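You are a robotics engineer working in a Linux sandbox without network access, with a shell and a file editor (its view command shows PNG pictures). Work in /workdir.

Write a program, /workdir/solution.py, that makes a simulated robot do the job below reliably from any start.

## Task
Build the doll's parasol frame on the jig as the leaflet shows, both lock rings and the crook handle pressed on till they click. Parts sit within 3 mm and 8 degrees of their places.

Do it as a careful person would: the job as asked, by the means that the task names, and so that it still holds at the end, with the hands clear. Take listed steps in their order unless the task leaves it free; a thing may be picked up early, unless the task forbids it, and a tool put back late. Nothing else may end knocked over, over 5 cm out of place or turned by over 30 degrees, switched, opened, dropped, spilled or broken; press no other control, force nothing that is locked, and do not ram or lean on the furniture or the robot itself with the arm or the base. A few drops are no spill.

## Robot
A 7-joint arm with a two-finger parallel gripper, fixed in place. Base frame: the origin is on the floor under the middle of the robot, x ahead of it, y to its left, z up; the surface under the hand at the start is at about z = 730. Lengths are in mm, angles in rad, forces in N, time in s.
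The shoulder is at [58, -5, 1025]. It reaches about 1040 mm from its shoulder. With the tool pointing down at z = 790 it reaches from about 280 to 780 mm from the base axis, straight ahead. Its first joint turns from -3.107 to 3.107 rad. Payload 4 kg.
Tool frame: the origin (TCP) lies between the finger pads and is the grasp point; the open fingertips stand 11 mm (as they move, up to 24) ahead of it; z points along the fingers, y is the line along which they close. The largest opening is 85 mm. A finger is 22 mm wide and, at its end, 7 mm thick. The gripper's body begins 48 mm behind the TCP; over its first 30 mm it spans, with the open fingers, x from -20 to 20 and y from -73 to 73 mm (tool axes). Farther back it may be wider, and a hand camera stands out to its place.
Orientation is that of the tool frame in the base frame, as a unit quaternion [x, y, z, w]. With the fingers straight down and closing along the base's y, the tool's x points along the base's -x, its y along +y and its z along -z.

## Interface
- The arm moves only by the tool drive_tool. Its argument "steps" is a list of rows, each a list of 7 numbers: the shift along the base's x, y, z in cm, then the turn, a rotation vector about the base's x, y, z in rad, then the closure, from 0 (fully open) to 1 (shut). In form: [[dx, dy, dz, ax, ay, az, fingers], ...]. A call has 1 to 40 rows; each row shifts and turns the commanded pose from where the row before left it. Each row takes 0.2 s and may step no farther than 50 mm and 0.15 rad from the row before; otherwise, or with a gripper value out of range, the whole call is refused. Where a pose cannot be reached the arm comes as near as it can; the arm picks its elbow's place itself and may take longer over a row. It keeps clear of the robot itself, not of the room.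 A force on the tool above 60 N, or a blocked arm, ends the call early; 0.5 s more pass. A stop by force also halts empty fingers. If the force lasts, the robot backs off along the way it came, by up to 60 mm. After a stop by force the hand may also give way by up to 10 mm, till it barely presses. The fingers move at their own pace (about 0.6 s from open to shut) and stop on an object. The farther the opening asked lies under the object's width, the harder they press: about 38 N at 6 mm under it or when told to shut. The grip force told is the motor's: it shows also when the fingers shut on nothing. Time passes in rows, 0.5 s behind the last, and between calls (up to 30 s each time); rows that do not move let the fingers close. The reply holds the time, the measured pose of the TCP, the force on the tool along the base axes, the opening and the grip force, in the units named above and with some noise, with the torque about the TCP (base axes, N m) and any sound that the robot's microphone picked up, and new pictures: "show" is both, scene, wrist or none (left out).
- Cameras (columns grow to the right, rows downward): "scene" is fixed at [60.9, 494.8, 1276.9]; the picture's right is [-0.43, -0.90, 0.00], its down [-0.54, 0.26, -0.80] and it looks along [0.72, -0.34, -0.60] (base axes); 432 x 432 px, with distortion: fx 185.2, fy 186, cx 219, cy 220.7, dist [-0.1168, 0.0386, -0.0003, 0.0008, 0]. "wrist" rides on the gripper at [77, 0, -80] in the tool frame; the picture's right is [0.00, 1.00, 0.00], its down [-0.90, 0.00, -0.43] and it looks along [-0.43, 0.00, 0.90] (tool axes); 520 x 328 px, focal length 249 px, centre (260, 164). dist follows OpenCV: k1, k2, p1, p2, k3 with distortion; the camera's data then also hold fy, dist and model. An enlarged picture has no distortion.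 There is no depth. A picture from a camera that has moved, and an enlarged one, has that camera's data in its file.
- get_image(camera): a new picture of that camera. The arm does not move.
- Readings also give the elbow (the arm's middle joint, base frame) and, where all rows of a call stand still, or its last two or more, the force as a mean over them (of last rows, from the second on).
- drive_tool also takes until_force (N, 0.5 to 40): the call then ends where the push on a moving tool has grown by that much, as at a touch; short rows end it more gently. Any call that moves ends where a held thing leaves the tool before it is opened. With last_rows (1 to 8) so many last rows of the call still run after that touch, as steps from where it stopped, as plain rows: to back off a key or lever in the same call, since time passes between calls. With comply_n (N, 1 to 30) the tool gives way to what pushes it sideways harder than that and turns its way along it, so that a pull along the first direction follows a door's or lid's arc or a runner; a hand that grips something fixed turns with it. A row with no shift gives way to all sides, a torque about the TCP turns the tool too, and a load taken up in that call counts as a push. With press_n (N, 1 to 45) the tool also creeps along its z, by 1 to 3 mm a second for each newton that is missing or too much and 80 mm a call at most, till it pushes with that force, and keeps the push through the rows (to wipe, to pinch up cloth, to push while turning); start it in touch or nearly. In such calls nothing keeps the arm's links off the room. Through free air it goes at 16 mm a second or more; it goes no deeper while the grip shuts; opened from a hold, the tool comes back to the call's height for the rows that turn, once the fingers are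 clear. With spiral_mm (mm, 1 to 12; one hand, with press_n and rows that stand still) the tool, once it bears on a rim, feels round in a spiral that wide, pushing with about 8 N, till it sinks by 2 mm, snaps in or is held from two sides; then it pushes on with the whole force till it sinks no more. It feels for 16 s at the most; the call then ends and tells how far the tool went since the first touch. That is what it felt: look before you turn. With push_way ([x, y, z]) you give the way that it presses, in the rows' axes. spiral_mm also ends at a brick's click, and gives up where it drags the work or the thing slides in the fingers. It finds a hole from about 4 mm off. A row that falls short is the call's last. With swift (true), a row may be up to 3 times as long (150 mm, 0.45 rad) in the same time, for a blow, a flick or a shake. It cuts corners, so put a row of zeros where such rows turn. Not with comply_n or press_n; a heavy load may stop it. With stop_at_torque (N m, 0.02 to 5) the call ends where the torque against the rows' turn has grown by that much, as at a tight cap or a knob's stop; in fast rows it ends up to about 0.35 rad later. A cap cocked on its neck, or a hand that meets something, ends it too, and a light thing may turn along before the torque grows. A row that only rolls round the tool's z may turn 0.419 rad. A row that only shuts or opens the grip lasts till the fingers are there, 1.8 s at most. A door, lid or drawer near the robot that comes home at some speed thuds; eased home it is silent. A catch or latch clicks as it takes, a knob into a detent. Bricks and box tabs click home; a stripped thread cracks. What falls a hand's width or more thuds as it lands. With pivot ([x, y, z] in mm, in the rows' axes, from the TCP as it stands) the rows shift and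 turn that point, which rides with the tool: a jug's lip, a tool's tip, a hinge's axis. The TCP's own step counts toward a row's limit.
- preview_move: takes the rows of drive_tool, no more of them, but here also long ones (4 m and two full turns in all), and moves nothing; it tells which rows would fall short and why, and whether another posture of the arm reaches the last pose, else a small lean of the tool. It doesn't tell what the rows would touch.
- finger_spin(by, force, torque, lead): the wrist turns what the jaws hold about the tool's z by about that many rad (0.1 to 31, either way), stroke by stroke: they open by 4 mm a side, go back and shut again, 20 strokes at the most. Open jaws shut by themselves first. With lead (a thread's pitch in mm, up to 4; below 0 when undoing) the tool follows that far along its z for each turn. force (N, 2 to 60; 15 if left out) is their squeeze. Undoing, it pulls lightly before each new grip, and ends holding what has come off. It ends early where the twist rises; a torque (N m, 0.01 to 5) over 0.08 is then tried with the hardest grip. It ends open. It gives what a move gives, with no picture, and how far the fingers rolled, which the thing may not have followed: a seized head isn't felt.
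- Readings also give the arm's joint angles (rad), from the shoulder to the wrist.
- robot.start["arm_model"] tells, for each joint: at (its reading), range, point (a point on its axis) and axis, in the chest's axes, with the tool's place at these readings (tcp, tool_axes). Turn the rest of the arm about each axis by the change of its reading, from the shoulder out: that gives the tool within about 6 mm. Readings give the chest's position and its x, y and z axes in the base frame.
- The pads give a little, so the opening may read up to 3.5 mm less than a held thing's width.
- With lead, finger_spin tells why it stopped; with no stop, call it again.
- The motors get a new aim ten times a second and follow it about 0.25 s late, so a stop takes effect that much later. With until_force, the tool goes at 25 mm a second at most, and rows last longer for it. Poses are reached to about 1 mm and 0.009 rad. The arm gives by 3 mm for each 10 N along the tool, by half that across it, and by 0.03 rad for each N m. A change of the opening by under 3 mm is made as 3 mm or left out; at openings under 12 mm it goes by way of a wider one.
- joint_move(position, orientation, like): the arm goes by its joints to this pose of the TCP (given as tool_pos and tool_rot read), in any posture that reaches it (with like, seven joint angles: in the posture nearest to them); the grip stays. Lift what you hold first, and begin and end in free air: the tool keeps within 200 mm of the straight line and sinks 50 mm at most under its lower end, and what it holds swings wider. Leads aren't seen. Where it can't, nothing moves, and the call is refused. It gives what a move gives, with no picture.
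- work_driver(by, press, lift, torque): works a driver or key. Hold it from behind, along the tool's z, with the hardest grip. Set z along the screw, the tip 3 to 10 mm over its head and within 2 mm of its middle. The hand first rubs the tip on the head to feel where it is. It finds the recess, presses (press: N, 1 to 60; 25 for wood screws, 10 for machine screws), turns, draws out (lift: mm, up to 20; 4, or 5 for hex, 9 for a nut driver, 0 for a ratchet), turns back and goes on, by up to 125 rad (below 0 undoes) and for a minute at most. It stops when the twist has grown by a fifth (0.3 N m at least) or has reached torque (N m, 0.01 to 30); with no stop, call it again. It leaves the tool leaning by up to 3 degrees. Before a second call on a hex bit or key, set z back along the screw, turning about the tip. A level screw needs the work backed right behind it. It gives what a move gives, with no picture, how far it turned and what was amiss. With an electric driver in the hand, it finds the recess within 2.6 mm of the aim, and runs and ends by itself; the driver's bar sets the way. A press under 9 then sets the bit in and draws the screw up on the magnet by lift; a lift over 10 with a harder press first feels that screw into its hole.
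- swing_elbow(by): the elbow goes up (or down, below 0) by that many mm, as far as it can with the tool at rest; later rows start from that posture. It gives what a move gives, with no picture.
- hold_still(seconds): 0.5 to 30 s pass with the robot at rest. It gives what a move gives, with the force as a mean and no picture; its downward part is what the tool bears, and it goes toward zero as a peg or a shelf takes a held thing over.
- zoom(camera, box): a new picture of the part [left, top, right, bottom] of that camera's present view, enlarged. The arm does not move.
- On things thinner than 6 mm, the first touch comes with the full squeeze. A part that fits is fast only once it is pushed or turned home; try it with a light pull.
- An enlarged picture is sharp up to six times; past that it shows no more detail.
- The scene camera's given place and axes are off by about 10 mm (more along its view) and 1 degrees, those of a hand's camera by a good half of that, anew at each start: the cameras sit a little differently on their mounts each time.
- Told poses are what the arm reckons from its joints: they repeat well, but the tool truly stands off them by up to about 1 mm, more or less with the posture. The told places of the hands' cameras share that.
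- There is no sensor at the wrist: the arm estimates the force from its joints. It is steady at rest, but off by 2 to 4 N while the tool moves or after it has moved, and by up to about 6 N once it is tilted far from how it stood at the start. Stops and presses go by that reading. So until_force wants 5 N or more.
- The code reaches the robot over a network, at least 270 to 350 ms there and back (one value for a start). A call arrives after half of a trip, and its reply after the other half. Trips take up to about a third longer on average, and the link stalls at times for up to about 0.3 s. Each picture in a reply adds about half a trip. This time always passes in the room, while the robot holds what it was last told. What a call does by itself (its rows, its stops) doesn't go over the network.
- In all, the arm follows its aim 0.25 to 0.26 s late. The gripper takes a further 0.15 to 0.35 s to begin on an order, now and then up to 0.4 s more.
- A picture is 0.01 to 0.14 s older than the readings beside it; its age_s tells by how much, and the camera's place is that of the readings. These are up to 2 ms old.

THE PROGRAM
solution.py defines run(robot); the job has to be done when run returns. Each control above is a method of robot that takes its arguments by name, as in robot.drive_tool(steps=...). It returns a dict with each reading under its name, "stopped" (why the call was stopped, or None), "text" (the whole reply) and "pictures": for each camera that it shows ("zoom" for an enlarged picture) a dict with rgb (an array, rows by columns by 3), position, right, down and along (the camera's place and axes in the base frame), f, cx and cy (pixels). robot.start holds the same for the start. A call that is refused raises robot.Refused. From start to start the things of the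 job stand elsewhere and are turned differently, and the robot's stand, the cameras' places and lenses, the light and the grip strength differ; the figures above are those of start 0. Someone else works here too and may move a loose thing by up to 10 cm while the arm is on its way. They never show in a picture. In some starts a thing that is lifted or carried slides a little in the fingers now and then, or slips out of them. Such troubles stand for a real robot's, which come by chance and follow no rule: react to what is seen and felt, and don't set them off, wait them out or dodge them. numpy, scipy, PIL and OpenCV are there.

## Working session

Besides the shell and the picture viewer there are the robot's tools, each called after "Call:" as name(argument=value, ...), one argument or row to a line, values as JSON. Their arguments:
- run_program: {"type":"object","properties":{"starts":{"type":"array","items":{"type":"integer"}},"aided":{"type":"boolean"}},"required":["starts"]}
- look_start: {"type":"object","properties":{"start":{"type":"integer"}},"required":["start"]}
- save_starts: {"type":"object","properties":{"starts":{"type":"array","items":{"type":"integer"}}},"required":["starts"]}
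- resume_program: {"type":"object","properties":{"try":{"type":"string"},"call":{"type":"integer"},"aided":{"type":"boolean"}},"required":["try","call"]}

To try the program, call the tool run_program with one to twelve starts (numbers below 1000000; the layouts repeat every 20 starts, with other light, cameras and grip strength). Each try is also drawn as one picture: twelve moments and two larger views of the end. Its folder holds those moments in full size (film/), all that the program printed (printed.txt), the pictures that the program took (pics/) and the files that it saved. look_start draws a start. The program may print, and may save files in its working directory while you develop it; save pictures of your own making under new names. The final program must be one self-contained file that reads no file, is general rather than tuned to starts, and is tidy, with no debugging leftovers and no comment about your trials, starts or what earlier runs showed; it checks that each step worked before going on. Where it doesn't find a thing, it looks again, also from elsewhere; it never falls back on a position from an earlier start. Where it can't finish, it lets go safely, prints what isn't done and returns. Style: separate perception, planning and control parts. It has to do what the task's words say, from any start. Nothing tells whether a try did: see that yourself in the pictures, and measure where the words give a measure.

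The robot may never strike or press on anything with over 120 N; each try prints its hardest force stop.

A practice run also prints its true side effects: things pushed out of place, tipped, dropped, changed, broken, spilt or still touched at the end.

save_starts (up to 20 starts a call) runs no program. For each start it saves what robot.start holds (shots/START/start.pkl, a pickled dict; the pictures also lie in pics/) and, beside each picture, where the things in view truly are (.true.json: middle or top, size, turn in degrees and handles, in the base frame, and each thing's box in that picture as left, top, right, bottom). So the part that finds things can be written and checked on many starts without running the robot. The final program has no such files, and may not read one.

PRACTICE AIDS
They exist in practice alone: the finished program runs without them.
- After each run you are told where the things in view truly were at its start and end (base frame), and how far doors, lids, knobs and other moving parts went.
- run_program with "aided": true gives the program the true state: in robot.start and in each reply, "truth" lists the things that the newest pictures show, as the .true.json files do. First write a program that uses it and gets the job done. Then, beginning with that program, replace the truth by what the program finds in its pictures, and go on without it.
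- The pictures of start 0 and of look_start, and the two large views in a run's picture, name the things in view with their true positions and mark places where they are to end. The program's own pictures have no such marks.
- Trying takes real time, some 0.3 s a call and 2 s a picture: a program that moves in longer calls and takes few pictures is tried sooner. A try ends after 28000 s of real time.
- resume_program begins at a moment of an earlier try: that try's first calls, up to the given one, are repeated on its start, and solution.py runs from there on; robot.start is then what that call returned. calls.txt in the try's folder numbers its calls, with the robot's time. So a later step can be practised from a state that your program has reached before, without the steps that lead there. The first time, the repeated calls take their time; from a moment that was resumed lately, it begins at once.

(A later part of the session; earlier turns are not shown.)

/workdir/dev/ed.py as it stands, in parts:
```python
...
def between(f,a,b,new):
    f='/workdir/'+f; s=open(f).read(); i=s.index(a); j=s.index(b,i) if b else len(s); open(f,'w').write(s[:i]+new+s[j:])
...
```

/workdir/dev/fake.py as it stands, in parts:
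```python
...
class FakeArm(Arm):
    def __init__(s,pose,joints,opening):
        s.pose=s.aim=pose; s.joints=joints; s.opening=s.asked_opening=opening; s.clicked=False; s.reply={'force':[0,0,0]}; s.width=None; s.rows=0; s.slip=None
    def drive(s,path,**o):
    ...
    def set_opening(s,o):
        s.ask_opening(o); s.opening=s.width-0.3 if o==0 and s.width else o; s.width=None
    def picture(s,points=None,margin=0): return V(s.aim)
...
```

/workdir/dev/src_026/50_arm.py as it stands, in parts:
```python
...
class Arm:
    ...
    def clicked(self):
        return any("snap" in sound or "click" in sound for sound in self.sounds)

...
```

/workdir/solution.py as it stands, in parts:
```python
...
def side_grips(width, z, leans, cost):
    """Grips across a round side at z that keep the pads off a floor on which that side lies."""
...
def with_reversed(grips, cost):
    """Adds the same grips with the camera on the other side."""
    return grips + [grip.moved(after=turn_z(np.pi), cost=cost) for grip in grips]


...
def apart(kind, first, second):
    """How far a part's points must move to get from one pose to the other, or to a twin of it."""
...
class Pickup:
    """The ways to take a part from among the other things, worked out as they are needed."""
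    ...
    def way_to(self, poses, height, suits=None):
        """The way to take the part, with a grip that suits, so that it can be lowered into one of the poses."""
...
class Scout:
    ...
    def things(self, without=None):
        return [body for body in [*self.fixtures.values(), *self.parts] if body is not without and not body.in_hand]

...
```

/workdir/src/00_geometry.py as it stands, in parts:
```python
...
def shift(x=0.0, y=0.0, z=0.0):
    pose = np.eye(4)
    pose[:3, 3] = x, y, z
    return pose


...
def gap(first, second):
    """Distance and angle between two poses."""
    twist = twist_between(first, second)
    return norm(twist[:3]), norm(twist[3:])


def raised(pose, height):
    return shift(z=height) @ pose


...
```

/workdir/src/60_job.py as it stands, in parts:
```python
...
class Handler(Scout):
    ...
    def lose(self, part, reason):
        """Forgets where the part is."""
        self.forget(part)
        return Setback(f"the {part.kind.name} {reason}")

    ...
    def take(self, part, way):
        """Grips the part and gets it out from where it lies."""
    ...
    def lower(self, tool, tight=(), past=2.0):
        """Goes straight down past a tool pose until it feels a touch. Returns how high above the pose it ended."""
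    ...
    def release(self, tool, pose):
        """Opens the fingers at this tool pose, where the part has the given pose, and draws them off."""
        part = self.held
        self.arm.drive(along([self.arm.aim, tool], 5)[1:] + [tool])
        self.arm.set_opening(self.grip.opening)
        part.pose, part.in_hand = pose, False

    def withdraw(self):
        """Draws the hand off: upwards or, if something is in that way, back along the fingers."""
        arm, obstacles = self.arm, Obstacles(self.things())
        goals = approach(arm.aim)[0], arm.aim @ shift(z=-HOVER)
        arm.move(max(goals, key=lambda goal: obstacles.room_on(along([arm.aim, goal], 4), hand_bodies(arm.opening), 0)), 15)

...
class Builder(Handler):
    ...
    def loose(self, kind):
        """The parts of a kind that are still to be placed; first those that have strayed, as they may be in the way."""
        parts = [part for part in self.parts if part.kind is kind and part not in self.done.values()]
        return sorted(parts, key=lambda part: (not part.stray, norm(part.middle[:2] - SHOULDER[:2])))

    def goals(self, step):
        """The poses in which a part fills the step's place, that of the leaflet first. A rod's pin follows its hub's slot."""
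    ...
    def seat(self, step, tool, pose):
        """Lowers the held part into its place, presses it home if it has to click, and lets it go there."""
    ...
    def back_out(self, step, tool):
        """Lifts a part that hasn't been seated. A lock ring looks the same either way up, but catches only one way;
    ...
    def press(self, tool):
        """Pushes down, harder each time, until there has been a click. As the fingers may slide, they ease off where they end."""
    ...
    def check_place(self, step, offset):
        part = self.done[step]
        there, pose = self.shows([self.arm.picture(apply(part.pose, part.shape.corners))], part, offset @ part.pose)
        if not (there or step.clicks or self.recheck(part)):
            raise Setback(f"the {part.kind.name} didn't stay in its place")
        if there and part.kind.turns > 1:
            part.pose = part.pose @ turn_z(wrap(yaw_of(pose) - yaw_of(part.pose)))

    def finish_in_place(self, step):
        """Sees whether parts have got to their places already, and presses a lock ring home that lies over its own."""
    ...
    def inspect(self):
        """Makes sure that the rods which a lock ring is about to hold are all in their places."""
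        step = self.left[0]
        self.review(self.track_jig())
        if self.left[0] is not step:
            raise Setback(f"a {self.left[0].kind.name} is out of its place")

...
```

```bash
cd /workdir && dev/ed.sh <<'E'
sub(M,'''    Within `sink` of this pose the fingertips may touch what the part lies on; they are sent so much deeper."""''',
'''    Within `sink` of this pose the fingertips may touch what the part lies on; they are sent so much deeper.
    A grip that isn't firm would slide if the part were pressed home with it."""''')
sub(M,'''    sink: float = 0.0

    @property
    def opening''','''    sink: float = 0.0
    firm: bool = True

    @property
    def opening''')
sub(M,'''    across = with_reversed(slanting, 0.3) + side_grips(13, 13, (70, 90, 110), 4)
''','''    across = [replace(grip, firm=False) for grip in with_reversed(slanting, 0.3) + side_grips(13, 13, (70, 90, 110), 4)]
''')
sub(J,'''                if self.seat(step, tool, way.pose):
                    return self.check_place(step, offset)
''','''                if self.seat(step, tool, way.pose, step.clicks and self.grip.firm):
                    return self.check_place(step, part, offset)
''')
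between(J,'    def seat(self, step, tool, pose):','    def back_out(self','''    def seat(self, step, tool, pose, pressing):
        """Lowers the held part into its place, presses it home if told to, and lets it go there."""
        arm, part = self.arm, self.held
        above = self.lower(tool, step.tight)
        if above > step.leeway and not isinstance(step.kind, Rod):  # A chamfer may have led it aside: go on from there.
            tool = shift(*(arm.pose - tool)[:2, 3]) @ tool
            above = self.lower(tool, step.tight)
        if above > step.leeway or (pressing and not self.press(tool)):
            return False
        self.release(arm.aim if pressing else raised(tool, max(above - 0.5, 0)), pose)
        if pressing or not step.clicks:
            self.done[step], arm.clicked = part, False
        self.withdraw()
        if pressing and "pop" in arm.heard:
            raise self.lose(part, "has come off again")
        return True

''')
sub(J,'''    def check_place(self, step, offset):
        part = self.done[step]
''','''    def check_place(self, step, part, offset):
''')
between(J,'    def finish_in_place(self, step):','    def inspect(self):','''    def finish_in_place(self, step):
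        """Sees whether parts have got to their places already, and presses one home that sits there but hasn't clicked."""
        for part in self.loose(step.kind):
            if not step.clicks:
                places = [other for other in self.left if other.kind is step.kind]
                self.done.update({other: part for other in places if apart(part.kind, part.pose, self.goals(other)[0]) < 3})
            elif min(gap(part.pose, goal)[0] for goal in self.goals(step)) < 12:
                way = Pickup(part, self.things(part), self.arm.joints).way_to([part.pose @ twin for twin in part.kind.twins], 0)
                if way:
                    self.take(part, replace(way, exit=()))
                    pose = min(self.goals(step), key=lambda goal: gap(goal, way.pose)[1])
                    self.seat(step, pose @ way.grip.pose, pose, True)
                return

''')
E
sed -i 's/s.clicked=False; s.reply/s.clicked=s.slipped=s.gripping=False; s.heard=[]; s.reply/; s/s.opening=s.width-0.3 if o==0 and s.width else o/s.opening=s.width-0.3 if s.width and o<s.width else o/' dev/fake.py
grep -n "^def gap" -A6 src/00_geometry.py; sed -n '/def put/,/def seat/p' src/60_job.py; ./build.sh dev/hooks.py; python3 dev/undef.py solution.py | grep -v "unused local"; grep -n "pic1[0-9][0-9] \|advance ====.*19" runs/032_start114/log.txt | cut -c1-60 | tail -32; grep -n "  pic" runs/032_start108/log.txt | sed -n 20,26p | cut -c1-50
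```

```text
77:def gap(first, second):
78-    """Distance and angle between two poses."""
79-    twist = twist_between(first, second)
80-    return norm(twist[:3]), norm(twist[3:])
81-
82-
83-def raised(pose, height):
    def put(self, step):
        """Lines the held part up over its place and seats it there."""
        part, tracked = self.held, False
        marks = circle(140, 40, 6) if isinstance(step.kind, Rod) else circle(6, STICK_TOP - 12, 4)
        for dither in self.dithers:
            goals = self.goals(step)
            way = self.way_down(goals[:len(part.kind.twins)], step.height) or self.way_down(goals, step.height)
            if way is None:
                break
            self.travel(way.path)
            jig = self.sight([apply(self.jig.pose, marks)])
            offset = jig.pose @ inverse(self.jig.pose)
            tool = offset @ way.pose @ shift(*dither) @ inverse(part.pose)
            off, askew = gap(tool, way.path[1])
            if tracked or (jig.score > FIXTURE_SCORE and gap(jig.pose, self.jig.pose)[0] < 1.7):
                if off > 4 or askew > 3 * DEG:
                    continue
                if self.seat(step, tool, way.pose, step.clicks and self.grip.firm):
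                    return self.check_place(step, part, offset)
                self.back_out(step, tool)
            if not tracked:
                self.track_jig()
                tracked = True
        self.set_down()
        raise Setback(f"the {part.kind.name} wouldn't go into its place")

    def seat(self, step, tool, pose, pressing):
2778 solution.py
unused globals ['run']
unused methods []
594:>> advance ========== 19 crook handle
623:>> advance ========== 19 crook handle
648:  pic100 #375 zoom 2.1 view-aim [ 0.08 -0.64  0.38] q [-
650:  pic101 #377 zoom 2.1 view-aim [ 0.02 -0.39 -0.07] q [-
653:  pic102 #379 zoom 2.3 view-aim [-2.02  0.31  1.  ] q [-
657:  pic103 #381 zoom 2.9 view-aim [-1.54  0.7   0.55] q [-
672:  pic104 #390 zoom 1.5 view-aim [ 0.08  0.64 -0.23] q [ 
674:  pic105 #392 zoom 1.5 view-aim [0.04 0.09 0.33] q [ 0.0
678:  pic106 #394 zoom 1.0 view-aim [ 0.44 -0.22  0.21] q [-
680:  pic107 #396 zoom 1.0 view-aim [-0.03  0.1   0.07] q [ 
682:  pic108 #398 zoom 1.0 view-aim [ 0.16  0.2  -0.02] q [-
685:  pic109 #400 zoom 2.1 view-aim [-0.18 -0.67  0.19] q [ 
687:  pic110 #402 zoom 2.1 view-aim [-0.32  0.08 -0.2 ] q [ 
690:  pic111 #404 zoom 2.3 view-aim [-1.37  1.18 -0.66] q [-
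692:>> advance ========== 19 crook handle
695:  pic112 #406 zoom 4.0 view-aim [-0.71 -0.62 -0.38] q [-
703:  pic113 #412 zoom 4.1 view-aim [-0.47 -0.31  0.83] q [-
717:  pic114 #419 zoom 2.1 view-aim [ 0.62  0.28 -0.12] q [-
719:  pic115 #421 zoom 2.1 view-aim [ 0.5  -0.07 -0.26] q [-
722:  pic116 #423 zoom 2.3 view-aim [ 1.3  1.2 -1.1] q [-0.6
726:  pic117 #425 zoom 2.9 view-aim [ 1.51 -0.51 -0.65] q [-
733:  pic118 #431 zoom 1.8 view-aim [0.09 0.12 1.04] q [ 0.4
739:  pic119 #434 zoom 1.8 view-aim [-0.05  0.01 -0.21] q [ 
744:  pic120 #436 zoom 1.8 view-aim [ 0.8  -0.02  0.51] q [ 
754:  pic121 #441 zoom 1.5 view-aim [1.35 0.09 0.34] q [ 0.5
756:  pic122 #443 zoom 1.5 view-aim [0.61 0.13 0.08] q [ 0.1
760:  pic123 #445 zoom 1.8 view-aim [-0.04 -0.77 -0.11] q [-
776:  pic124 #455 zoom 2.5 view-aim [ 0.52 -1.69 -1.74] q [-
57:  pic20 #40 zoom 2.9 view-aim [ 0.17 -0.64 -0.1
59:  pic21 #42 zoom 2.9 view-aim [-0.37 -0.57 -0.4
62:  pic22 #44 zoom 3.4 view-aim [-1.71  0.3   0.1
68:  pic23 #47 zoom 3.8 view-aim [ 0.01  1.02 -0.3
75:  pic24 #53 zoom 3.4 view-aim [0.26 1.11 0.2 ] 
95:  pic25 #61 zoom 1.4 view-aim [-0.8   1.27 -2.1
97:  pic26 #63 zoom 1.4 view-aim [ 1.02  1.2  -1.6
```

```bash
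cd /workdir && cat build.sh && wc -l src/*.py && cat dev/r1.py && cat dev/resume.py && cat dev/hooks.py
```

```text
#!/bin/bash
# build.sh [extra dev files]  -> solution.py
cd /workdir; cat src/*.py "$@" > solution.py; python3 -c "import ast;ast.parse(open('solution.py').read())" && wc -l solution.py
   281 src/00_geometry.py
   400 src/10_models.py
   246 src/20_fitting.py
   329 src/30_finding.py
   311 src/40_motion.py
   271 src/45_handling.py
   125 src/50_arm.py
   261 src/55_scout.py
   431 src/60_job.py
  2655 total


def run(robot):
    B=restore(robot,'027_start18',61)
    for p in B.parts:
        if p.kind is RING and p.pose[1,3]<-300: p.stray=True
    try: B.persist(B.advance)
    except Impasse as e: print(e)


# ---------------- dev resume ----------------
import glob
_SH={f.name:f for f in FIXTURES}
_KI={k.name.replace(' ',''):k for k in KIT}
def _load(run,n):
    d=pickle.load(open('/workdir/runs/%s/v%03d.pkl'%(run,n),'rb')); d['rgb']=cv2.imdecode(d['png'],1); return d
def restore(robot,run,n,charts=11):
    d=_load(run,n)
    if 'wrist' not in robot.start.get('pictures',{}):
        robot.start.setdefault('pictures',{}).update(robot.get_image(camera='wrist')['pictures'])
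    if 'tool_pos' not in robot.start or 'joint angles' not in robot.start:
        robot.start.update({k:v for k,v in robot.hold_still(seconds=0.5).items() if k!='pictures'})
    B=Builder(Arm(robot)); L=B.arm.lens; L.pose,L.told_places,L.table_tone=d['lens'][0],[d['lens'][1]]*15,d['lens'][2]
    B.arm.asked_opening=d['asked']
    if d['grip']: B.grip=Grip(d['grip'][0],d['grip'][1],0,d['grip'][2]); B.dithers=iter(DITHER)
    for a,p,h,pl in d['state']:
        if a in _SH: B.fixtures[_SH[a]]=Body(_SH[a].shape,p)
        else:
            B.parts.append(Part(_KI[a].shape,p,in_hand=h,kind=_KI[a]))
            if pl is not None: B.done[LEAFLET_STEPS[pl]]=B.parts[-1]
    B.chart=Chart([View(_load(run,k),L,85) for k in range(1,charts+1)],*WORKSPACE)
    B.survey=lambda:None
    return B


# ---------------- dev hooks ----------------
import pickle, time, sys
np.set_printoptions(precision=2, suppress=True, linewidth=200)
_log = open('log.txt', 'a', buffering=1)
def dlog(*a): _log.write(' '.join(map(str, a)) + '\n')
def D6(a, b): return twist_between(a, b) * [1, 1, 1, 57.3, 57.3, 57.3]
class Spy:
    def __init__(s, robot): s._r = robot; s.n = 0; s.t = 0; s.truth = None
    def __getattr__(s, name):
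        f = getattr(s._r, name)
        if name in ('start', 'Refused'): return f
        def g(**kw):
            r = f(**kw); s.n += 1
            s.truth = r.get('truth')
            if 'tool_pos' in r:
                known = ('time', 'tool_pos', 'tool_rot', 'force', 'moment', 'width', 'gripper_force', 'joint angles', 'elbow', 'chest', 'stopped in')
                extra = [l for l in r['text'].split('\n') if l and not l.startswith(known) and not l.startswith(('truth', 'joints allow', 'mean force'))]
                st = kw.get('steps'); s.t = r['time']
                top = ' up%.0f' % (10 * np.cumsum(np.array(st)[:, 2]).max()) if st else ''
                dlog('  #%d %.1fs %s%s%s %s pos %s F %s w %.1f %s %s' % (s.n, r['time'], name, len(st) if st else '', top, {k: v for k, v in kw.items() if k not in ('steps', 'position', 'orientation', 'like')} or '', np.array(r['tool_pos']), np.array(r['force']), r['width'], (r['stopped'] or '').split(';')[0], ' | '.join(extra)[:200]))
            return r
        return g
_fit = fit; _nfit = [0]
def _name(b):
    if getattr(b, 'kind', None): return b.kind.name.replace(' ', '')
    return {id(f.shape): f.name.replace(' ', '') for f in [*FIXTURES, *KIT]}.get(id(b.shape), 'body')
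def _draw(v, bodies, others):
    im = (255 * (v.rgb[..., ::-1] / 255.) ** 0.75).astype(np.uint8).copy()
    for b in bodies:
        pts, px, n = v.edge_samples(b, [*bodies, *others], 4)
        if not len(pts): continue
        w, s = v.steps(px, n, 3); ok = (s * np.exp(-0.5 * w ** 2)).max(1) > 0.3
        for p, o in zip(np.round(px).astype(int), ok): im[p[1], p[0]] = (0, 255, 0) if o else (255, 0, 255)
    return im
def _save(views, bodies, others, caller):
    for k, v in enumerate(views):
        cv2.imwrite('f%03d%s_%s_%s.jpg' % (_nfit[0], 'abcdefghijklmnop'[k] if len(views) > 1 else '', caller, _name(bodies[0])), _draw(v, bodies, [o for o in others if o not in bodies]), [1, 92])
def fit(views, bodies, others=(), *a, **kw):
    caller = sys._getframe(1).f_code.co_name
    before = [b.pose for b in bodies]; out = _fit(views, bodies, others, *a, **kw)
    if caller in ('best_fit', 'judge', 'follow_in_hand'): return out
    _nfit[0] += 1
    dlog('fit%d %s' % (_nfit[0], caller), *['%s %.2f d %s' % (_name(b), b.score, D6(p, b.pose)) for b, p in zip(bodies, before)])
    if caller == 'sight': dlog('    in hand off grip', D6(inverse(BUILDER[0].grip.pose), bodies[0].pose))
    if kw.get('lens_slack') is not None: dlog('  lens', D6(np.eye(4), views[0].lens.pose), 'told', D6(NOMINAL_MOUNT, views[0].lens.told))
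    _save(views, bodies, others, caller)
    return out
_judge = judge; _trials = []
def judge(part, views, others, reach):
    caller = sys._getframe(1).f_code.co_name; before = part.pose
    w = _judge(part, views, others, reach)
    if caller in ('best_trial', 'follow_up'): _trials.append((w, part)); return w
    if caller == 'shows': caller = sys._getframe(2).f_code.co_name
    _nfit[0] += 1
    dlog('fit%d %s %s worth %.2f edge %.2f d %s' % (_nfit[0], caller, _name(part), w, part.score, D6(before, part.pose)))
    if caller != 'review' or w < 0.7: _save(views, [part], others, caller)
    return w
_locate = locate
def locate(kind, views, place, others):
    _trials.clear(); t = time.process_time(); p = _locate(kind, views, place, others); _nfit[0] += 1
    _trials.sort(key=lambda t: -t[0]); b = p or _trials[0][1]
    dlog('fit%d locate %s %s mid %s up %s cpu %.1f |' % (_nfit[0], kind.name, 'FOUND' if p else 'none', b.middle, b.pose[2, :3], time.process_time() - t), *['%.2f/%.2f/%.0f%s' % (w, t.score, apart(kind, t.pose, b.pose), '*' * (t is p)) for w, t in _trials[:6]])
    _save(views, [b], others, 'locate')
    return p
_follow_up = follow_up
def follow_up(part, view, others):
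    _trials.clear(); before = part.pose; ok = _follow_up(part, view, others); _nfit[0] += 1
    dlog('fit%d take %s %s d %s |' % (_nfit[0], _name(part), ok, D6(before, part.pose)), *['%.2f' % w for w, t in _trials])
    _save([view], [part], others, 'take')
    return ok
_polish = polish
def polish(part, views, others):
    _trials.clear(); t = time.process_time(); p = _polish(part, views, others); _nfit[0] += 1
    _trials.sort(key=lambda t: -t[0]); b = p or _trials[0][1]
    dlog('fit%d polish %s %s mid %s up %s moved %.0f cpu %.1f |' % (_nfit[0], part.kind.name, 'FOUND' if p else 'none', b.middle, b.pose[2, :3], apart(b.kind, b.pose, part.pose), time.process_time() - t), *['%.2f/%.2f' % (w, t.score) for w, t in _trials[:1]], 'rival', *['%.2f/%.0f' % (w, apart(b.kind, t.pose, b.pose)) for w, t in _trials if apart(b.kind, t.pose, b.pose) > 3][:2])
    _save(views, [b], others, 'polish')
    return p
_best_fit = best_fit
def best_fit(views, body, poses, others, reach):
    caller = sys._getframe(1).f_code.co_name
    T = _best_fit(views, body, poses, others, reach)
    dlog('  best %s %s %.2f d %s |' % (caller, _name(body), body.score, D6(poses[len(poses) // 2 if len(poses) > 9 else 0], body.pose)), *['%.2f' % t.score for t in T[:6]])
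    return T
_picture = Arm.picture; _npic = [0]
def _pic(self, *a, **kw):
    aim = self.aim; v = _picture(self, *a, **kw); _npic[0] += 1
    dlog('  pic%d #%d zoom %.1f view-aim %s q %s' % (_npic[0], self.robot.n, v.focal / 249.1, v.tool[:3, 3] - aim[:3, 3], self.joints))
    B = BUILDER[0]; done = {id(p): LEAFLET_STEPS.index(s) for s, p in B.done.items()}
    state = [(_name(b), b.pose, b.in_hand, done.get(id(b))) for b in [*B.fixtures.values(), *B.parts]]
    cam = v.tool @ v.mount; L = self.lens
    pickle.dump(dict(png=cv2.imencode('.png', v.rgb)[1], f=v.focal, cx=v.centre[0], cy=v.centre[1], position=cam[:3, 3], right=cam[:3, 0], down=cam[:3, 1], along=cam[:3, 2], width=self.opening, lens=(L.pose, np.median(L.told_places, 0), L.table_tone), state=state, call=self.robot.n, truth=self.robot.truth, grip=B.grip and (B.grip.pose, B.grip.width, B.grip.play), asked=self.asked_opening), open('v%03d.pkl' % _npic[0], 'wb'))
    return v
Arm.picture = _pic
BUILDER = [None]
_init = Builder.__init__
def _binit(self, arm):
    BUILDER[0] = self; arm.robot = Spy(arm.robot); _init(self, arm)
Builder.__init__ = _binit
def _wrap(cls, name, describe):
    f = getattr(cls, name)
    def g(self, *a, **kw):
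        t = time.process_time(); d = describe(self, *a, **kw)
        if d is not None: dlog('>> %s %s' % (name, d))
        try: r = f(self, *a, **kw)
        except Exception as e:
            if not hasattr(e, 'told'): e.told = dlog('!! %s: %s' % (name, e if isinstance(e, (Setback, Impasse)) else __import__('traceback').format_exc()))
            raise
        if name in ('lower', 'press'): dlog('<< %s ended %.1f %s' % (name, r, self.arm.clicked))
        if name == 'advance' and d: dlog('<< advance cpu %.1f' % (time.process_time() - t))
        return r
    setattr(cls, name, g)
def _grip(g): return 'w %.1f at %s z %s cost %.1f%s' % (g.width, g.pose[:3, 3].round(), g.pose[:3, 2], g.cost, ' askew' * bool(g.settled))
_wrap(Builder, 'advance', lambda s: '========== %d %s' % (LEAFLET_STEPS.index(s.left[0]), s.left[0].kind.name) if s.left else None)
_wrap(Builder, 'take', lambda s, p, w, **k: '%s at %s up %s %s waycost %.1f%s' % (p.kind.name, p.middle.round(), p.pose[2, :3], _grip(w.grip), w.cost, ' EXIT %s' % w.exit[1].round() if len(w.exit) > 1 else ''))
for _n in ('set_down', 'recover', 'overview', 'inspect', 'let_go', 'track_jig', 'recheck', 'drag', 'turn_over'): _wrap(Builder, _n, lambda s, *a, **k: '')
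for _n in ('lower', 'press', 'put'): _wrap(Builder, _n, lambda s, *a, **k: None)
_wrap(Builder, 'release', lambda s, t, p: 'at %s up %s tool z %s' % (p[:3, 3].round(), p[2, :3], t[:3, 2]))
_wrap(Builder, 'identify', lambda s, k, p: '%s %s' % (k.name, p.round().tolist()))
_wrap(Builder, 'forget', lambda s, p: '%s %s' % (p.kind.name, p.middle.round()))
_print = print
def print(*a): dlog('PRINT', *a); _print(*[str(x).replace('Setback: ', '').replace('the arm stopped on its way: ', '')[:60] for x in a])
```

```bash
cd /workdir && cat src/60_job.py
```

```text
# ======================================================================================
# Control: taking and placing parts
# ======================================================================================

LOCAL_SLACK = (0.5, 0.5, 0.3, 0, 0, 0)
TOUCH, LIGHT_TOUCH = 8.0, 5.0
ARM_STIFFNESS, PAD_GIVE = 1.8, 0.1  # N per mm, mm per N
REST_HEIGHT = 25.0
TOPPLING = 103 * DEG
DITHER = ((0, 0), (0, 0), (-1, 0), (1, 0), (0, 1), (0, -1))


class Handler(Scout):
    """Takes parts, measures how they sit in the hand, and sets them down."""

    def __init__(self, arm):
        super().__init__(arm)
        self.grip, self.dithers = None, iter(())

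    def lose(self, part, reason):
        """Forgets where the part is."""
        self.forget(part)
        return Setback(f"the {part.kind.name} {reason}")

    def check_hold(self):
        if self.held and (self.arm.slipped or self.arm.opening < max(self.grip.width - 4, 0.5 * self.grip.width)):
            raise self.lose(self.held, "slipped out of the fingers")

    def take(self, part, way):
        """Grips the part and gets it out from where it lies."""
        arm, grip = self.arm, way.grip
        arm.ask_opening(grip.opening)
        self.travel(way.path)
        part.pose = way.pose
        if not follow_up(part, arm.picture(apply(part.pose, part.shape.corners), 8), self.things()):
            raise self.lose(part, "isn't where it was")
        if apart(part.kind, part.pose, way.pose) > 4.5:
            self.recheck(part)
            raise Setback(f"the {part.kind.name} has shifted")
        hover, tool = approach(raised(part.pose @ grip.pose, -grip.sink))
        arm.move(hover, 10)
        if arm.drive(along([hover, tool], 5)[1:] + [tool], until_force=TOUCH) and gap(arm.pose, tool)[0] > 2 + 2 * grip.sink:
            self.withdraw()
            raise self.lose(part, "or something near it was in the fingers' way")
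        arm.squeeze(min(option.width for option in (grip, grip.settled) if option))
        grip = min(filter(None, (grip, grip.settled)), key=lambda option: abs(option.width - arm.opening))
        if abs(arm.opening - grip.width + 0.3) > 1.1 + 0.04 * grip.width:
            arm.set_opening(way.grip.opening)
            self.withdraw()
            raise self.lose(part, "doesn't sit in the fingers as it should")
        part.pose, part.in_hand = inverse(grip.pose), True
        self.grip, self.dithers = grip, iter(DITHER)
        for pose in shifted(arm.aim, way.exit)[1:]:
            arm.move(pose, 10)

    def drag(self, part):
        """Drags a part that can't be gripped to where there is more room, and sees how it lies there."""
        arm, way = self.arm, plan_drag(part, self.things(part), self.arm.joints, self.chart)
        if way is None:
            raise self.lose(part, "lies where it can't be gripped")
        hover, start, end = way.path
        arm.ask_opening(0)
        self.travel(way.path)
        arm.drive(along([hover, raised(start, -3)], 4)[1:], until_force=LIGHT_TOUCH)
        arm.drive(along([arm.aim, end @ inverse(start) @ arm.aim], 4), press_n=LIGHT_TOUCH, push_way=[0, 0, -1], until_force=2 * TOUCH)
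        arm.aim = arm.pose
        self.withdraw()
        part.pose = way.pose
        self.find_again(part, "isn't where it was dragged to")

    def find_again(self, part, reason):
        setback = self.lose(part, reason)
        if not self.identify(part.kind, apply(part.pose, part.kind.marks)):
            raise setback

    def sight(self, marks=()):
        """Measures how the part sits in the hand. Returns the jig as the same picture shows it."""
        part = self.held
        view = self.arm.picture(np.vstack([apply(self.arm.aim @ part.pose, part.shape.corners), *marks]), 4)
        part.pose = inverse(self.grip.pose)
        part.pose = follow_in_hand(part, view, self.things(), self.grip.width)
        self.grip = replace(self.grip, pose=inverse(part.pose))
        jig = Body(JIG.shape, self.jig.pose, LOCAL_SLACK)
        fit([view], [part, jig], self.things(self.jig), 1.2 * view.scale_at(view.tool[:3, 3]))
        return jig

    def way_down(self, poses, height):
        """How to lower the held part, as it now sits in the hand, into one of the poses."""
        grip = Grip(inverse(self.held.pose), self.grip.width, 0, self.grip.play)
        return way_to_leave(poses, height, grip, Obstacles(self.things()), self.arm.joints)

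    def lower(self, tool, tight=(), past=2.0):
        """Goes straight down past a tool pose until it feels a touch. Returns how high above the pose it ended."""
        heights = [self.arm.aim[2, 3] - tool[2, 3]]
        self.arm.move(raised(tool, heights[0]), 10)
        self.check_hold()
        while heights[-1] > -past:
            slow = any(-2 < heights[-1] - level < 6 for level in (*tight, 0))
            heights.append(max(heights[-1] - (1.3 if slow else 5), -past))
        self.arm.drive([raised(tool, height) for height in heights[1:]], until_force=TOUCH)
        self.check_hold()
        return self.arm.pose[2, 3] - tool[2, 3]

    def release(self, tool, pose):
        """Opens the fingers at this tool pose, where the part has the given pose, and draws them off."""
        part = self.held
        self.arm.drive(along([self.arm.aim, tool], 5)[1:] + [tool])
        self.arm.set_opening(self.grip.opening)
        part.pose, part.in_hand = pose, False

    def withdraw(self):
        """Draws the hand off: upwards or, if something is in that way, back along the fingers."""
        arm, obstacles = self.arm, Obstacles(self.things())
        goals = approach(arm.aim)[0], arm.aim @ shift(z=-HOVER)
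        arm.move(max(goals, key=lambda goal: obstacles.room_on(along([arm.aim, goal], 4), hand_bodies(arm.opening), 0)), 15)

    def resting_places(self, part):
        for poses, suits in resting_places(part.kind, self.chart, self.fixtures, self.things(part)):
            yield part.kind.with_twins(poses), suits

    def set_down(self, preferred=()):
        """Sets the held part down, in one of the preferred poses or where else it can be taken anew, and sees how it lies."""
        part = self.held
        for poses in itertools.chain([preferred], (poses for poses, _ in self.resting_places(part))):
            way = self.way_down(poses, REST_HEIGHT)
            if way:
                break
        else:
            self.let_go()
            raise Setback(f"the {part.kind.name} had no good place to rest")
        self.travel(way.path)
        self.sight()
        tool = way.pose @ inverse(part.pose)
        self.release(raised(tool, max(self.lower(tool), 0)), way.pose)
        self.withdraw()
        if min(tilt_of(way.pose @ twin) for twin in part.kind.twins) > 5 * DEG:
            self.find_again(part, "isn't where it was set down")

    def rest_anew(self, pickup, places):
        """Moves a part to the first of these sets of resting places that it can be taken to, if there is one."""
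        for poses, suits in places:
            way = pickup.way_to(poses, REST_HEIGHT, suits)
            if way:
                self.take(pickup.part, way)
                self.set_down(poses)
                return True
        return False

    def turn_over(self):
        """Lays the held ring down, then stands it on its edge, leaning so far that it falls on its other face."""
        ring = self.held
        self.set_down()
        others, leaning = self.things(ring), RING.resting(turn_y(-TOPPLING))
        places = [([place @ leaning for place in places], None) for places in free_places(self.chart, others, 3 * RING.radius)]
        self.rest_anew(Pickup(ring, others, self.arm.joints), places)

    def let_go(self):
        """Lays whatever the fingers hold on the bare table."""
        arm = self.arm
        places = next(iter(free_places(self.chart, self.things(), 50)), None)
        if places is None:
            raise Setback("there is no room on the table")
        tools = [raised(place, 28) @ tool_axes(0) for place in places]
        tool = min(tools, key=lambda tool: easiest_posture(tool, arm.joints)[0])
        self.travel([raised(tool, 90), tool])
        arm.drive(along([arm.aim, tool], 4)[1:], until_force=TOUCH)
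        arm.set_opening(arm.opening + 15)
        self.last_seen = arm.pose[:3, 3]
        if self.held:
            self.forget(self.held)
        self.withdraw()


# ======================================================================================
# The job
# ======================================================================================

ATTEMPTS = 8


@dataclass(eq=False)
class Step:
    """A part's place on the jig: how high above it the part is lined up, at which heights its way down
    gets tight, whether it must be pressed home till it clicks, and along how many ribs it may point."""
    kind: Kind
    place: np.ndarray
    height: float
    tight: tuple = ()
    clicks: bool = False
    directions: int = 1

    @property
    def leeway(self):
        """How far above its place the part may stop and yet get there, by a press or by its own weight."""
        return 4.5 if self.clicks or isinstance(self.kind, Rod) else 2.5


def on_stick(kind, z, tight, gap_above=7.0, **manner):
    return Step(kind, shift(z=z), STICK_TOP + gap_above - z, tuple(level - z for level in tight), **manner)


def spokes(kind, z, slope):
    return [Step(kind, turn_z(k * SIXTH) @ shift(PIN_RADIUS, 0, z) @ turn_y(slope), 22.0, (7,)) for k in range(6)]


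LEAFLET_STEPS = [
    on_stick(NOTCH, 34, (200, 170)),
    *spokes(RIB, 44.5, 0.3 * DEG),
    on_stick(RING, 48.5, (58,), clicks=True),
    on_stick(SLEEVE, 58, (200, 170)),
    on_stick(RUNNER, 80, (200, 170)),
    *spokes(STRETCHER, 90.5, 28 * DEG),
    on_stick(RING, 94.5, (124,), clicks=True),
    on_stick(CUP, 160, (190,)),
    on_stick(COLLAR, 173, (200,), gap_above=14),
    on_stick(CROOK, 184, (200,), gap_above=20, clicks=True, directions=6),
]


class Builder(Handler):
    """Works through the leaflet's steps."""

    @property
    def left(self):
        return [step for step in LEAFLET_STEPS if step not in self.done]

    def loose(self, kind):
        """The parts of a kind that are still to be placed; first those that have strayed, as they may be in the way."""
        parts = [part for part in self.parts if part.kind is kind and part not in self.done.values()]
        return sorted(parts, key=lambda part: (not part.stray, norm(part.middle[:2] - SHOULDER[:2])))

    def goals(self, step):
        """The poses in which a part fills the step's place, that of the leaflet first. A rod's pin follows its hub's slot."""
        goal = self.jig.pose @ step.place
        if isinstance(step.kind, Rod):
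            hub = next(part for part in self.done.values() if part.kind is (NOTCH if step.kind is RIB else RUNNER))
            aside = PIN_RADIUS * wrap(yaw_of(hub.pose) - yaw_of(goal), SIXTH)
            goal = goal @ shift(y=aside) @ turn_z(-aside / (118 if step.kind is RIB else 84))
        return [goal @ turn_z(k * SIXTH) @ twin for k in range(step.directions) for twin in step.kind.twins]

    def fetch(self, step):
        """Takes a part for the step with a grip that lets it be put in its place, by way of other grips if need be."""
        for _ in range(5):
            parts = self.loose(step.kind)
            if not parts:
                raise Setback(f"no {step.kind.name} is to be seen")
            for part, play in itertools.product(parts, (12, 6)):
                pickup = Pickup(part, self.things(part), self.arm.joints, play)
                way = pickup.way_to(self.goals(step), step.height, lambda grip: grip.settled is None)
                if way:
                    return self.take(part, way)
                if self.rest_anew(pickup, self.resting_places(part)):
                    break
            else:
                self.drag(parts[0])
        raise Setback(f"no good grip on the {step.kind.name} was found")

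    def put(self, step):
        """Lines the held part up over its place and seats it there."""
        part, tracked = self.held, False
        marks = circle(140, 40, 6) if isinstance(step.kind, Rod) else circle(6, STICK_TOP - 12, 4)
        for dither in self.dithers:
            goals = self.goals(step)
            way = self.way_down(goals[:len(part.kind.twins)], step.height) or self.way_down(goals, step.height)
            if way is None:
                break
            self.travel(way.path)
            jig = self.sight([apply(self.jig.pose, marks)])
            offset = jig.pose @ inverse(self.jig.pose)
            tool = offset @ way.pose @ shift(*dither) @ inverse(part.pose)
            off, askew = gap(tool, way.path[1])
            if tracked or (jig.score > FIXTURE_SCORE and gap(jig.pose, self.jig.pose)[0] < 1.7):
                if off > 4 or askew > 3 * DEG:
                    continue
                if self.seat(step, tool, way.pose, step.clicks and self.grip.firm):
                    return self.check_place(step, part, offset)
                self.back_out(step, tool)
            if not tracked:
                self.track_jig()
                tracked = True
        self.set_down()
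        raise Setback(f"the {part.kind.name} wouldn't go into its place")

    def seat(self, step, tool, pose, pressing):
        """Lowers the held part into its place, presses it home if told to, and lets it go there."""
        arm, part = self.arm, self.held
        above = self.lower(tool, step.tight)
        if above > step.leeway and not isinstance(step.kind, Rod):  # A chamfer may have led it aside: go on from there.
            tool = shift(*(arm.pose - tool)[:2, 3]) @ tool
            above = self.lower(tool, step.tight)
        if above > step.leeway or (pressing and not self.press(tool)):
            return False
        self.release(arm.aim if pressing else raised(tool, max(above - 0.5, 0)), pose)
        if pressing or not step.clicks:
            self.done[step], arm.clicked = part, False
        self.withdraw()
        if pressing and "pop" in arm.heard:
            raise self.lose(part, "has come off again")
        return True

    def back_out(self, step, tool):
        """Lifts a part that hasn't been seated. A lock ring looks the same either way up, but catches only one way;
        it is gripped anew first, since the press may have pushed the fingers down over the hub."""
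        arm = self.arm
        upside_down = step.kind is RING and arm.pose[2, 3] < tool[2, 3] + 1.8
        if upside_down:
            arm.set_opening(self.grip.opening)
            arm.move(tool, 5)
            arm.squeeze(self.grip.width)
        arm.move(raised(arm.aim, (tool - arm.aim)[2, 3] + step.height), 10)
        if upside_down:
            self.turn_over()
            raise Setback("the lock ring went home without a click")

    def press(self, tool):
        """Pushes down, harder each time, until there has been a click. As the fingers may slide, they ease off where they end."""
        arm = self.arm
        for force in (27, 34, 40):
            depths = np.arange((tool - arm.aim)[2, 3] + 1, force / ARM_STIFFNESS + 3, 1.5)
            arm.drive([raised(tool, -depth) for depth in depths], until_force=force)
            eased = raised(arm.pose, PAD_GIVE * max(arm.reply["force"][2], 0))
            arm.drive(along([arm.aim, eased], 5)[1:] + [eased])
            if arm.clicked:
                return True
            self.check_hold()
        return False

    def check_place(self, step, part, offset):
        there, pose = self.shows([self.arm.picture(apply(part.pose, part.shape.corners))], part, offset @ part.pose)
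        if not (there or step.clicks or self.recheck(part)):
            raise Setback(f"the {part.kind.name} didn't stay in its place")
        if there and part.kind.turns > 1:
            part.pose = part.pose @ turn_z(wrap(yaw_of(pose) - yaw_of(part.pose)))

    def finish_in_place(self, step):
        """Sees whether parts have got to their places already, and presses one home that sits there but hasn't clicked."""
        for part in self.loose(step.kind):
            if not step.clicks:
                places = [other for other in self.left if other.kind is step.kind]
                self.done.update({other: part for other in places if apart(part.kind, part.pose, self.goals(other)[0]) < 3})
            elif min(gap(part.pose, goal)[0] for goal in self.goals(step)) < 12:
                way = Pickup(part, self.things(part), self.arm.joints).way_to([part.pose @ twin for twin in part.kind.twins], 0)
                if way:
                    self.take(part, replace(way, exit=()))
                    pose = min(self.goals(step), key=lambda goal: gap(goal, way.pose)[1])
                    self.seat(step, pose @ way.grip.pose, pose, True)
                return

    def inspect(self):
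        """Makes sure that the rods which a lock ring is about to hold are all in their places."""
        step = self.left[0]
        self.review(self.track_jig())
        if self.left[0] is not step:
            raise Setback(f"a {self.left[0].kind.name} is out of its place")

    def advance(self):
        """Does the first step that isn't done."""
        if not self.left:
            return
        step = self.left[0]
        if not self.held and step.kind is RING:
            self.inspect()
        if not self.held:
            self.finish_in_place(step)
        if step not in self.done:
            if not self.held:
                self.fetch(step)
            self.put(step)

    def look_in_place(self):
        """Sees whether a missing rod has fallen into the place that it was meant for."""
        for step in self.left[:1]:
            if isinstance(step.kind, Rod) and step.kind in self.missing():
                self.admit(self.examine(Part(step.kind.shape, self.goals(step)[0], kind=step.kind), True))

    def recover(self):
        """Gets clear after a setback, and finds what has gone missing."""
        arm = self.arm
        with contextlib.suppress(Setback):
            self.check_hold()
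        caught = arm.gripping and not self.held
        if caught and Obstacles(self.things()).room_on([arm.pose], hand_bodies(arm.opening)[:1], 4) < 4:
            arm.set_opening(self.grip.opening)  # The fingers may have shut on the stick, or on whatever else is there.
        if arm.aim[2, 3] < TABLE_Z + 300:
            arm.move(raised(arm.aim, 30), 10)
        if self.parts and not self.held:
            if arm.gripping and arm.opening > arm.asked_opening + 1.5:
                self.let_go()
            if self.last_seen is not None and norm((self.last_seen - self.jig.pose[:3, 3])[:2]) < 220:
                self.track_jig()
                self.look_in_place()
            self.find_missing(self.last_seen)

    def persist(self, action):
        """Does something; after a setback, recovers and tries it again."""
        for attempt in range(ATTEMPTS):
            try:
                if attempt:
                    self.recover()
                return action()
            except Setback as setback:
                reason = setback
                print(f"Setback: {reason}")
        raise Impasse(reason)

    def build(self):
        self.persist(self.survey)
        for _ in range(2 * len(LEAFLET_STEPS)):
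            self.persist(self.advance)

    def stand_clear(self):
        """Empties the hand and takes it away from all things."""
        with contextlib.suppress(Setback):
            self.check_hold()
        with contextlib.suppress(Setback):
            if self.held:
                self.let_go()
        with contextlib.suppress(Setback):
            self.arm.move(raised(self.arm.aim, 60))


def run(robot):
    builder = Builder(Arm(robot))
    try:
        builder.build()
    except Exception as reason:
        print(f"Stopped: {reason}")
    builder.stand_clear()
    print("Not done: " + ", ".join(step.kind.name for step in builder.left) if builder.left else "The frame is built.")
```

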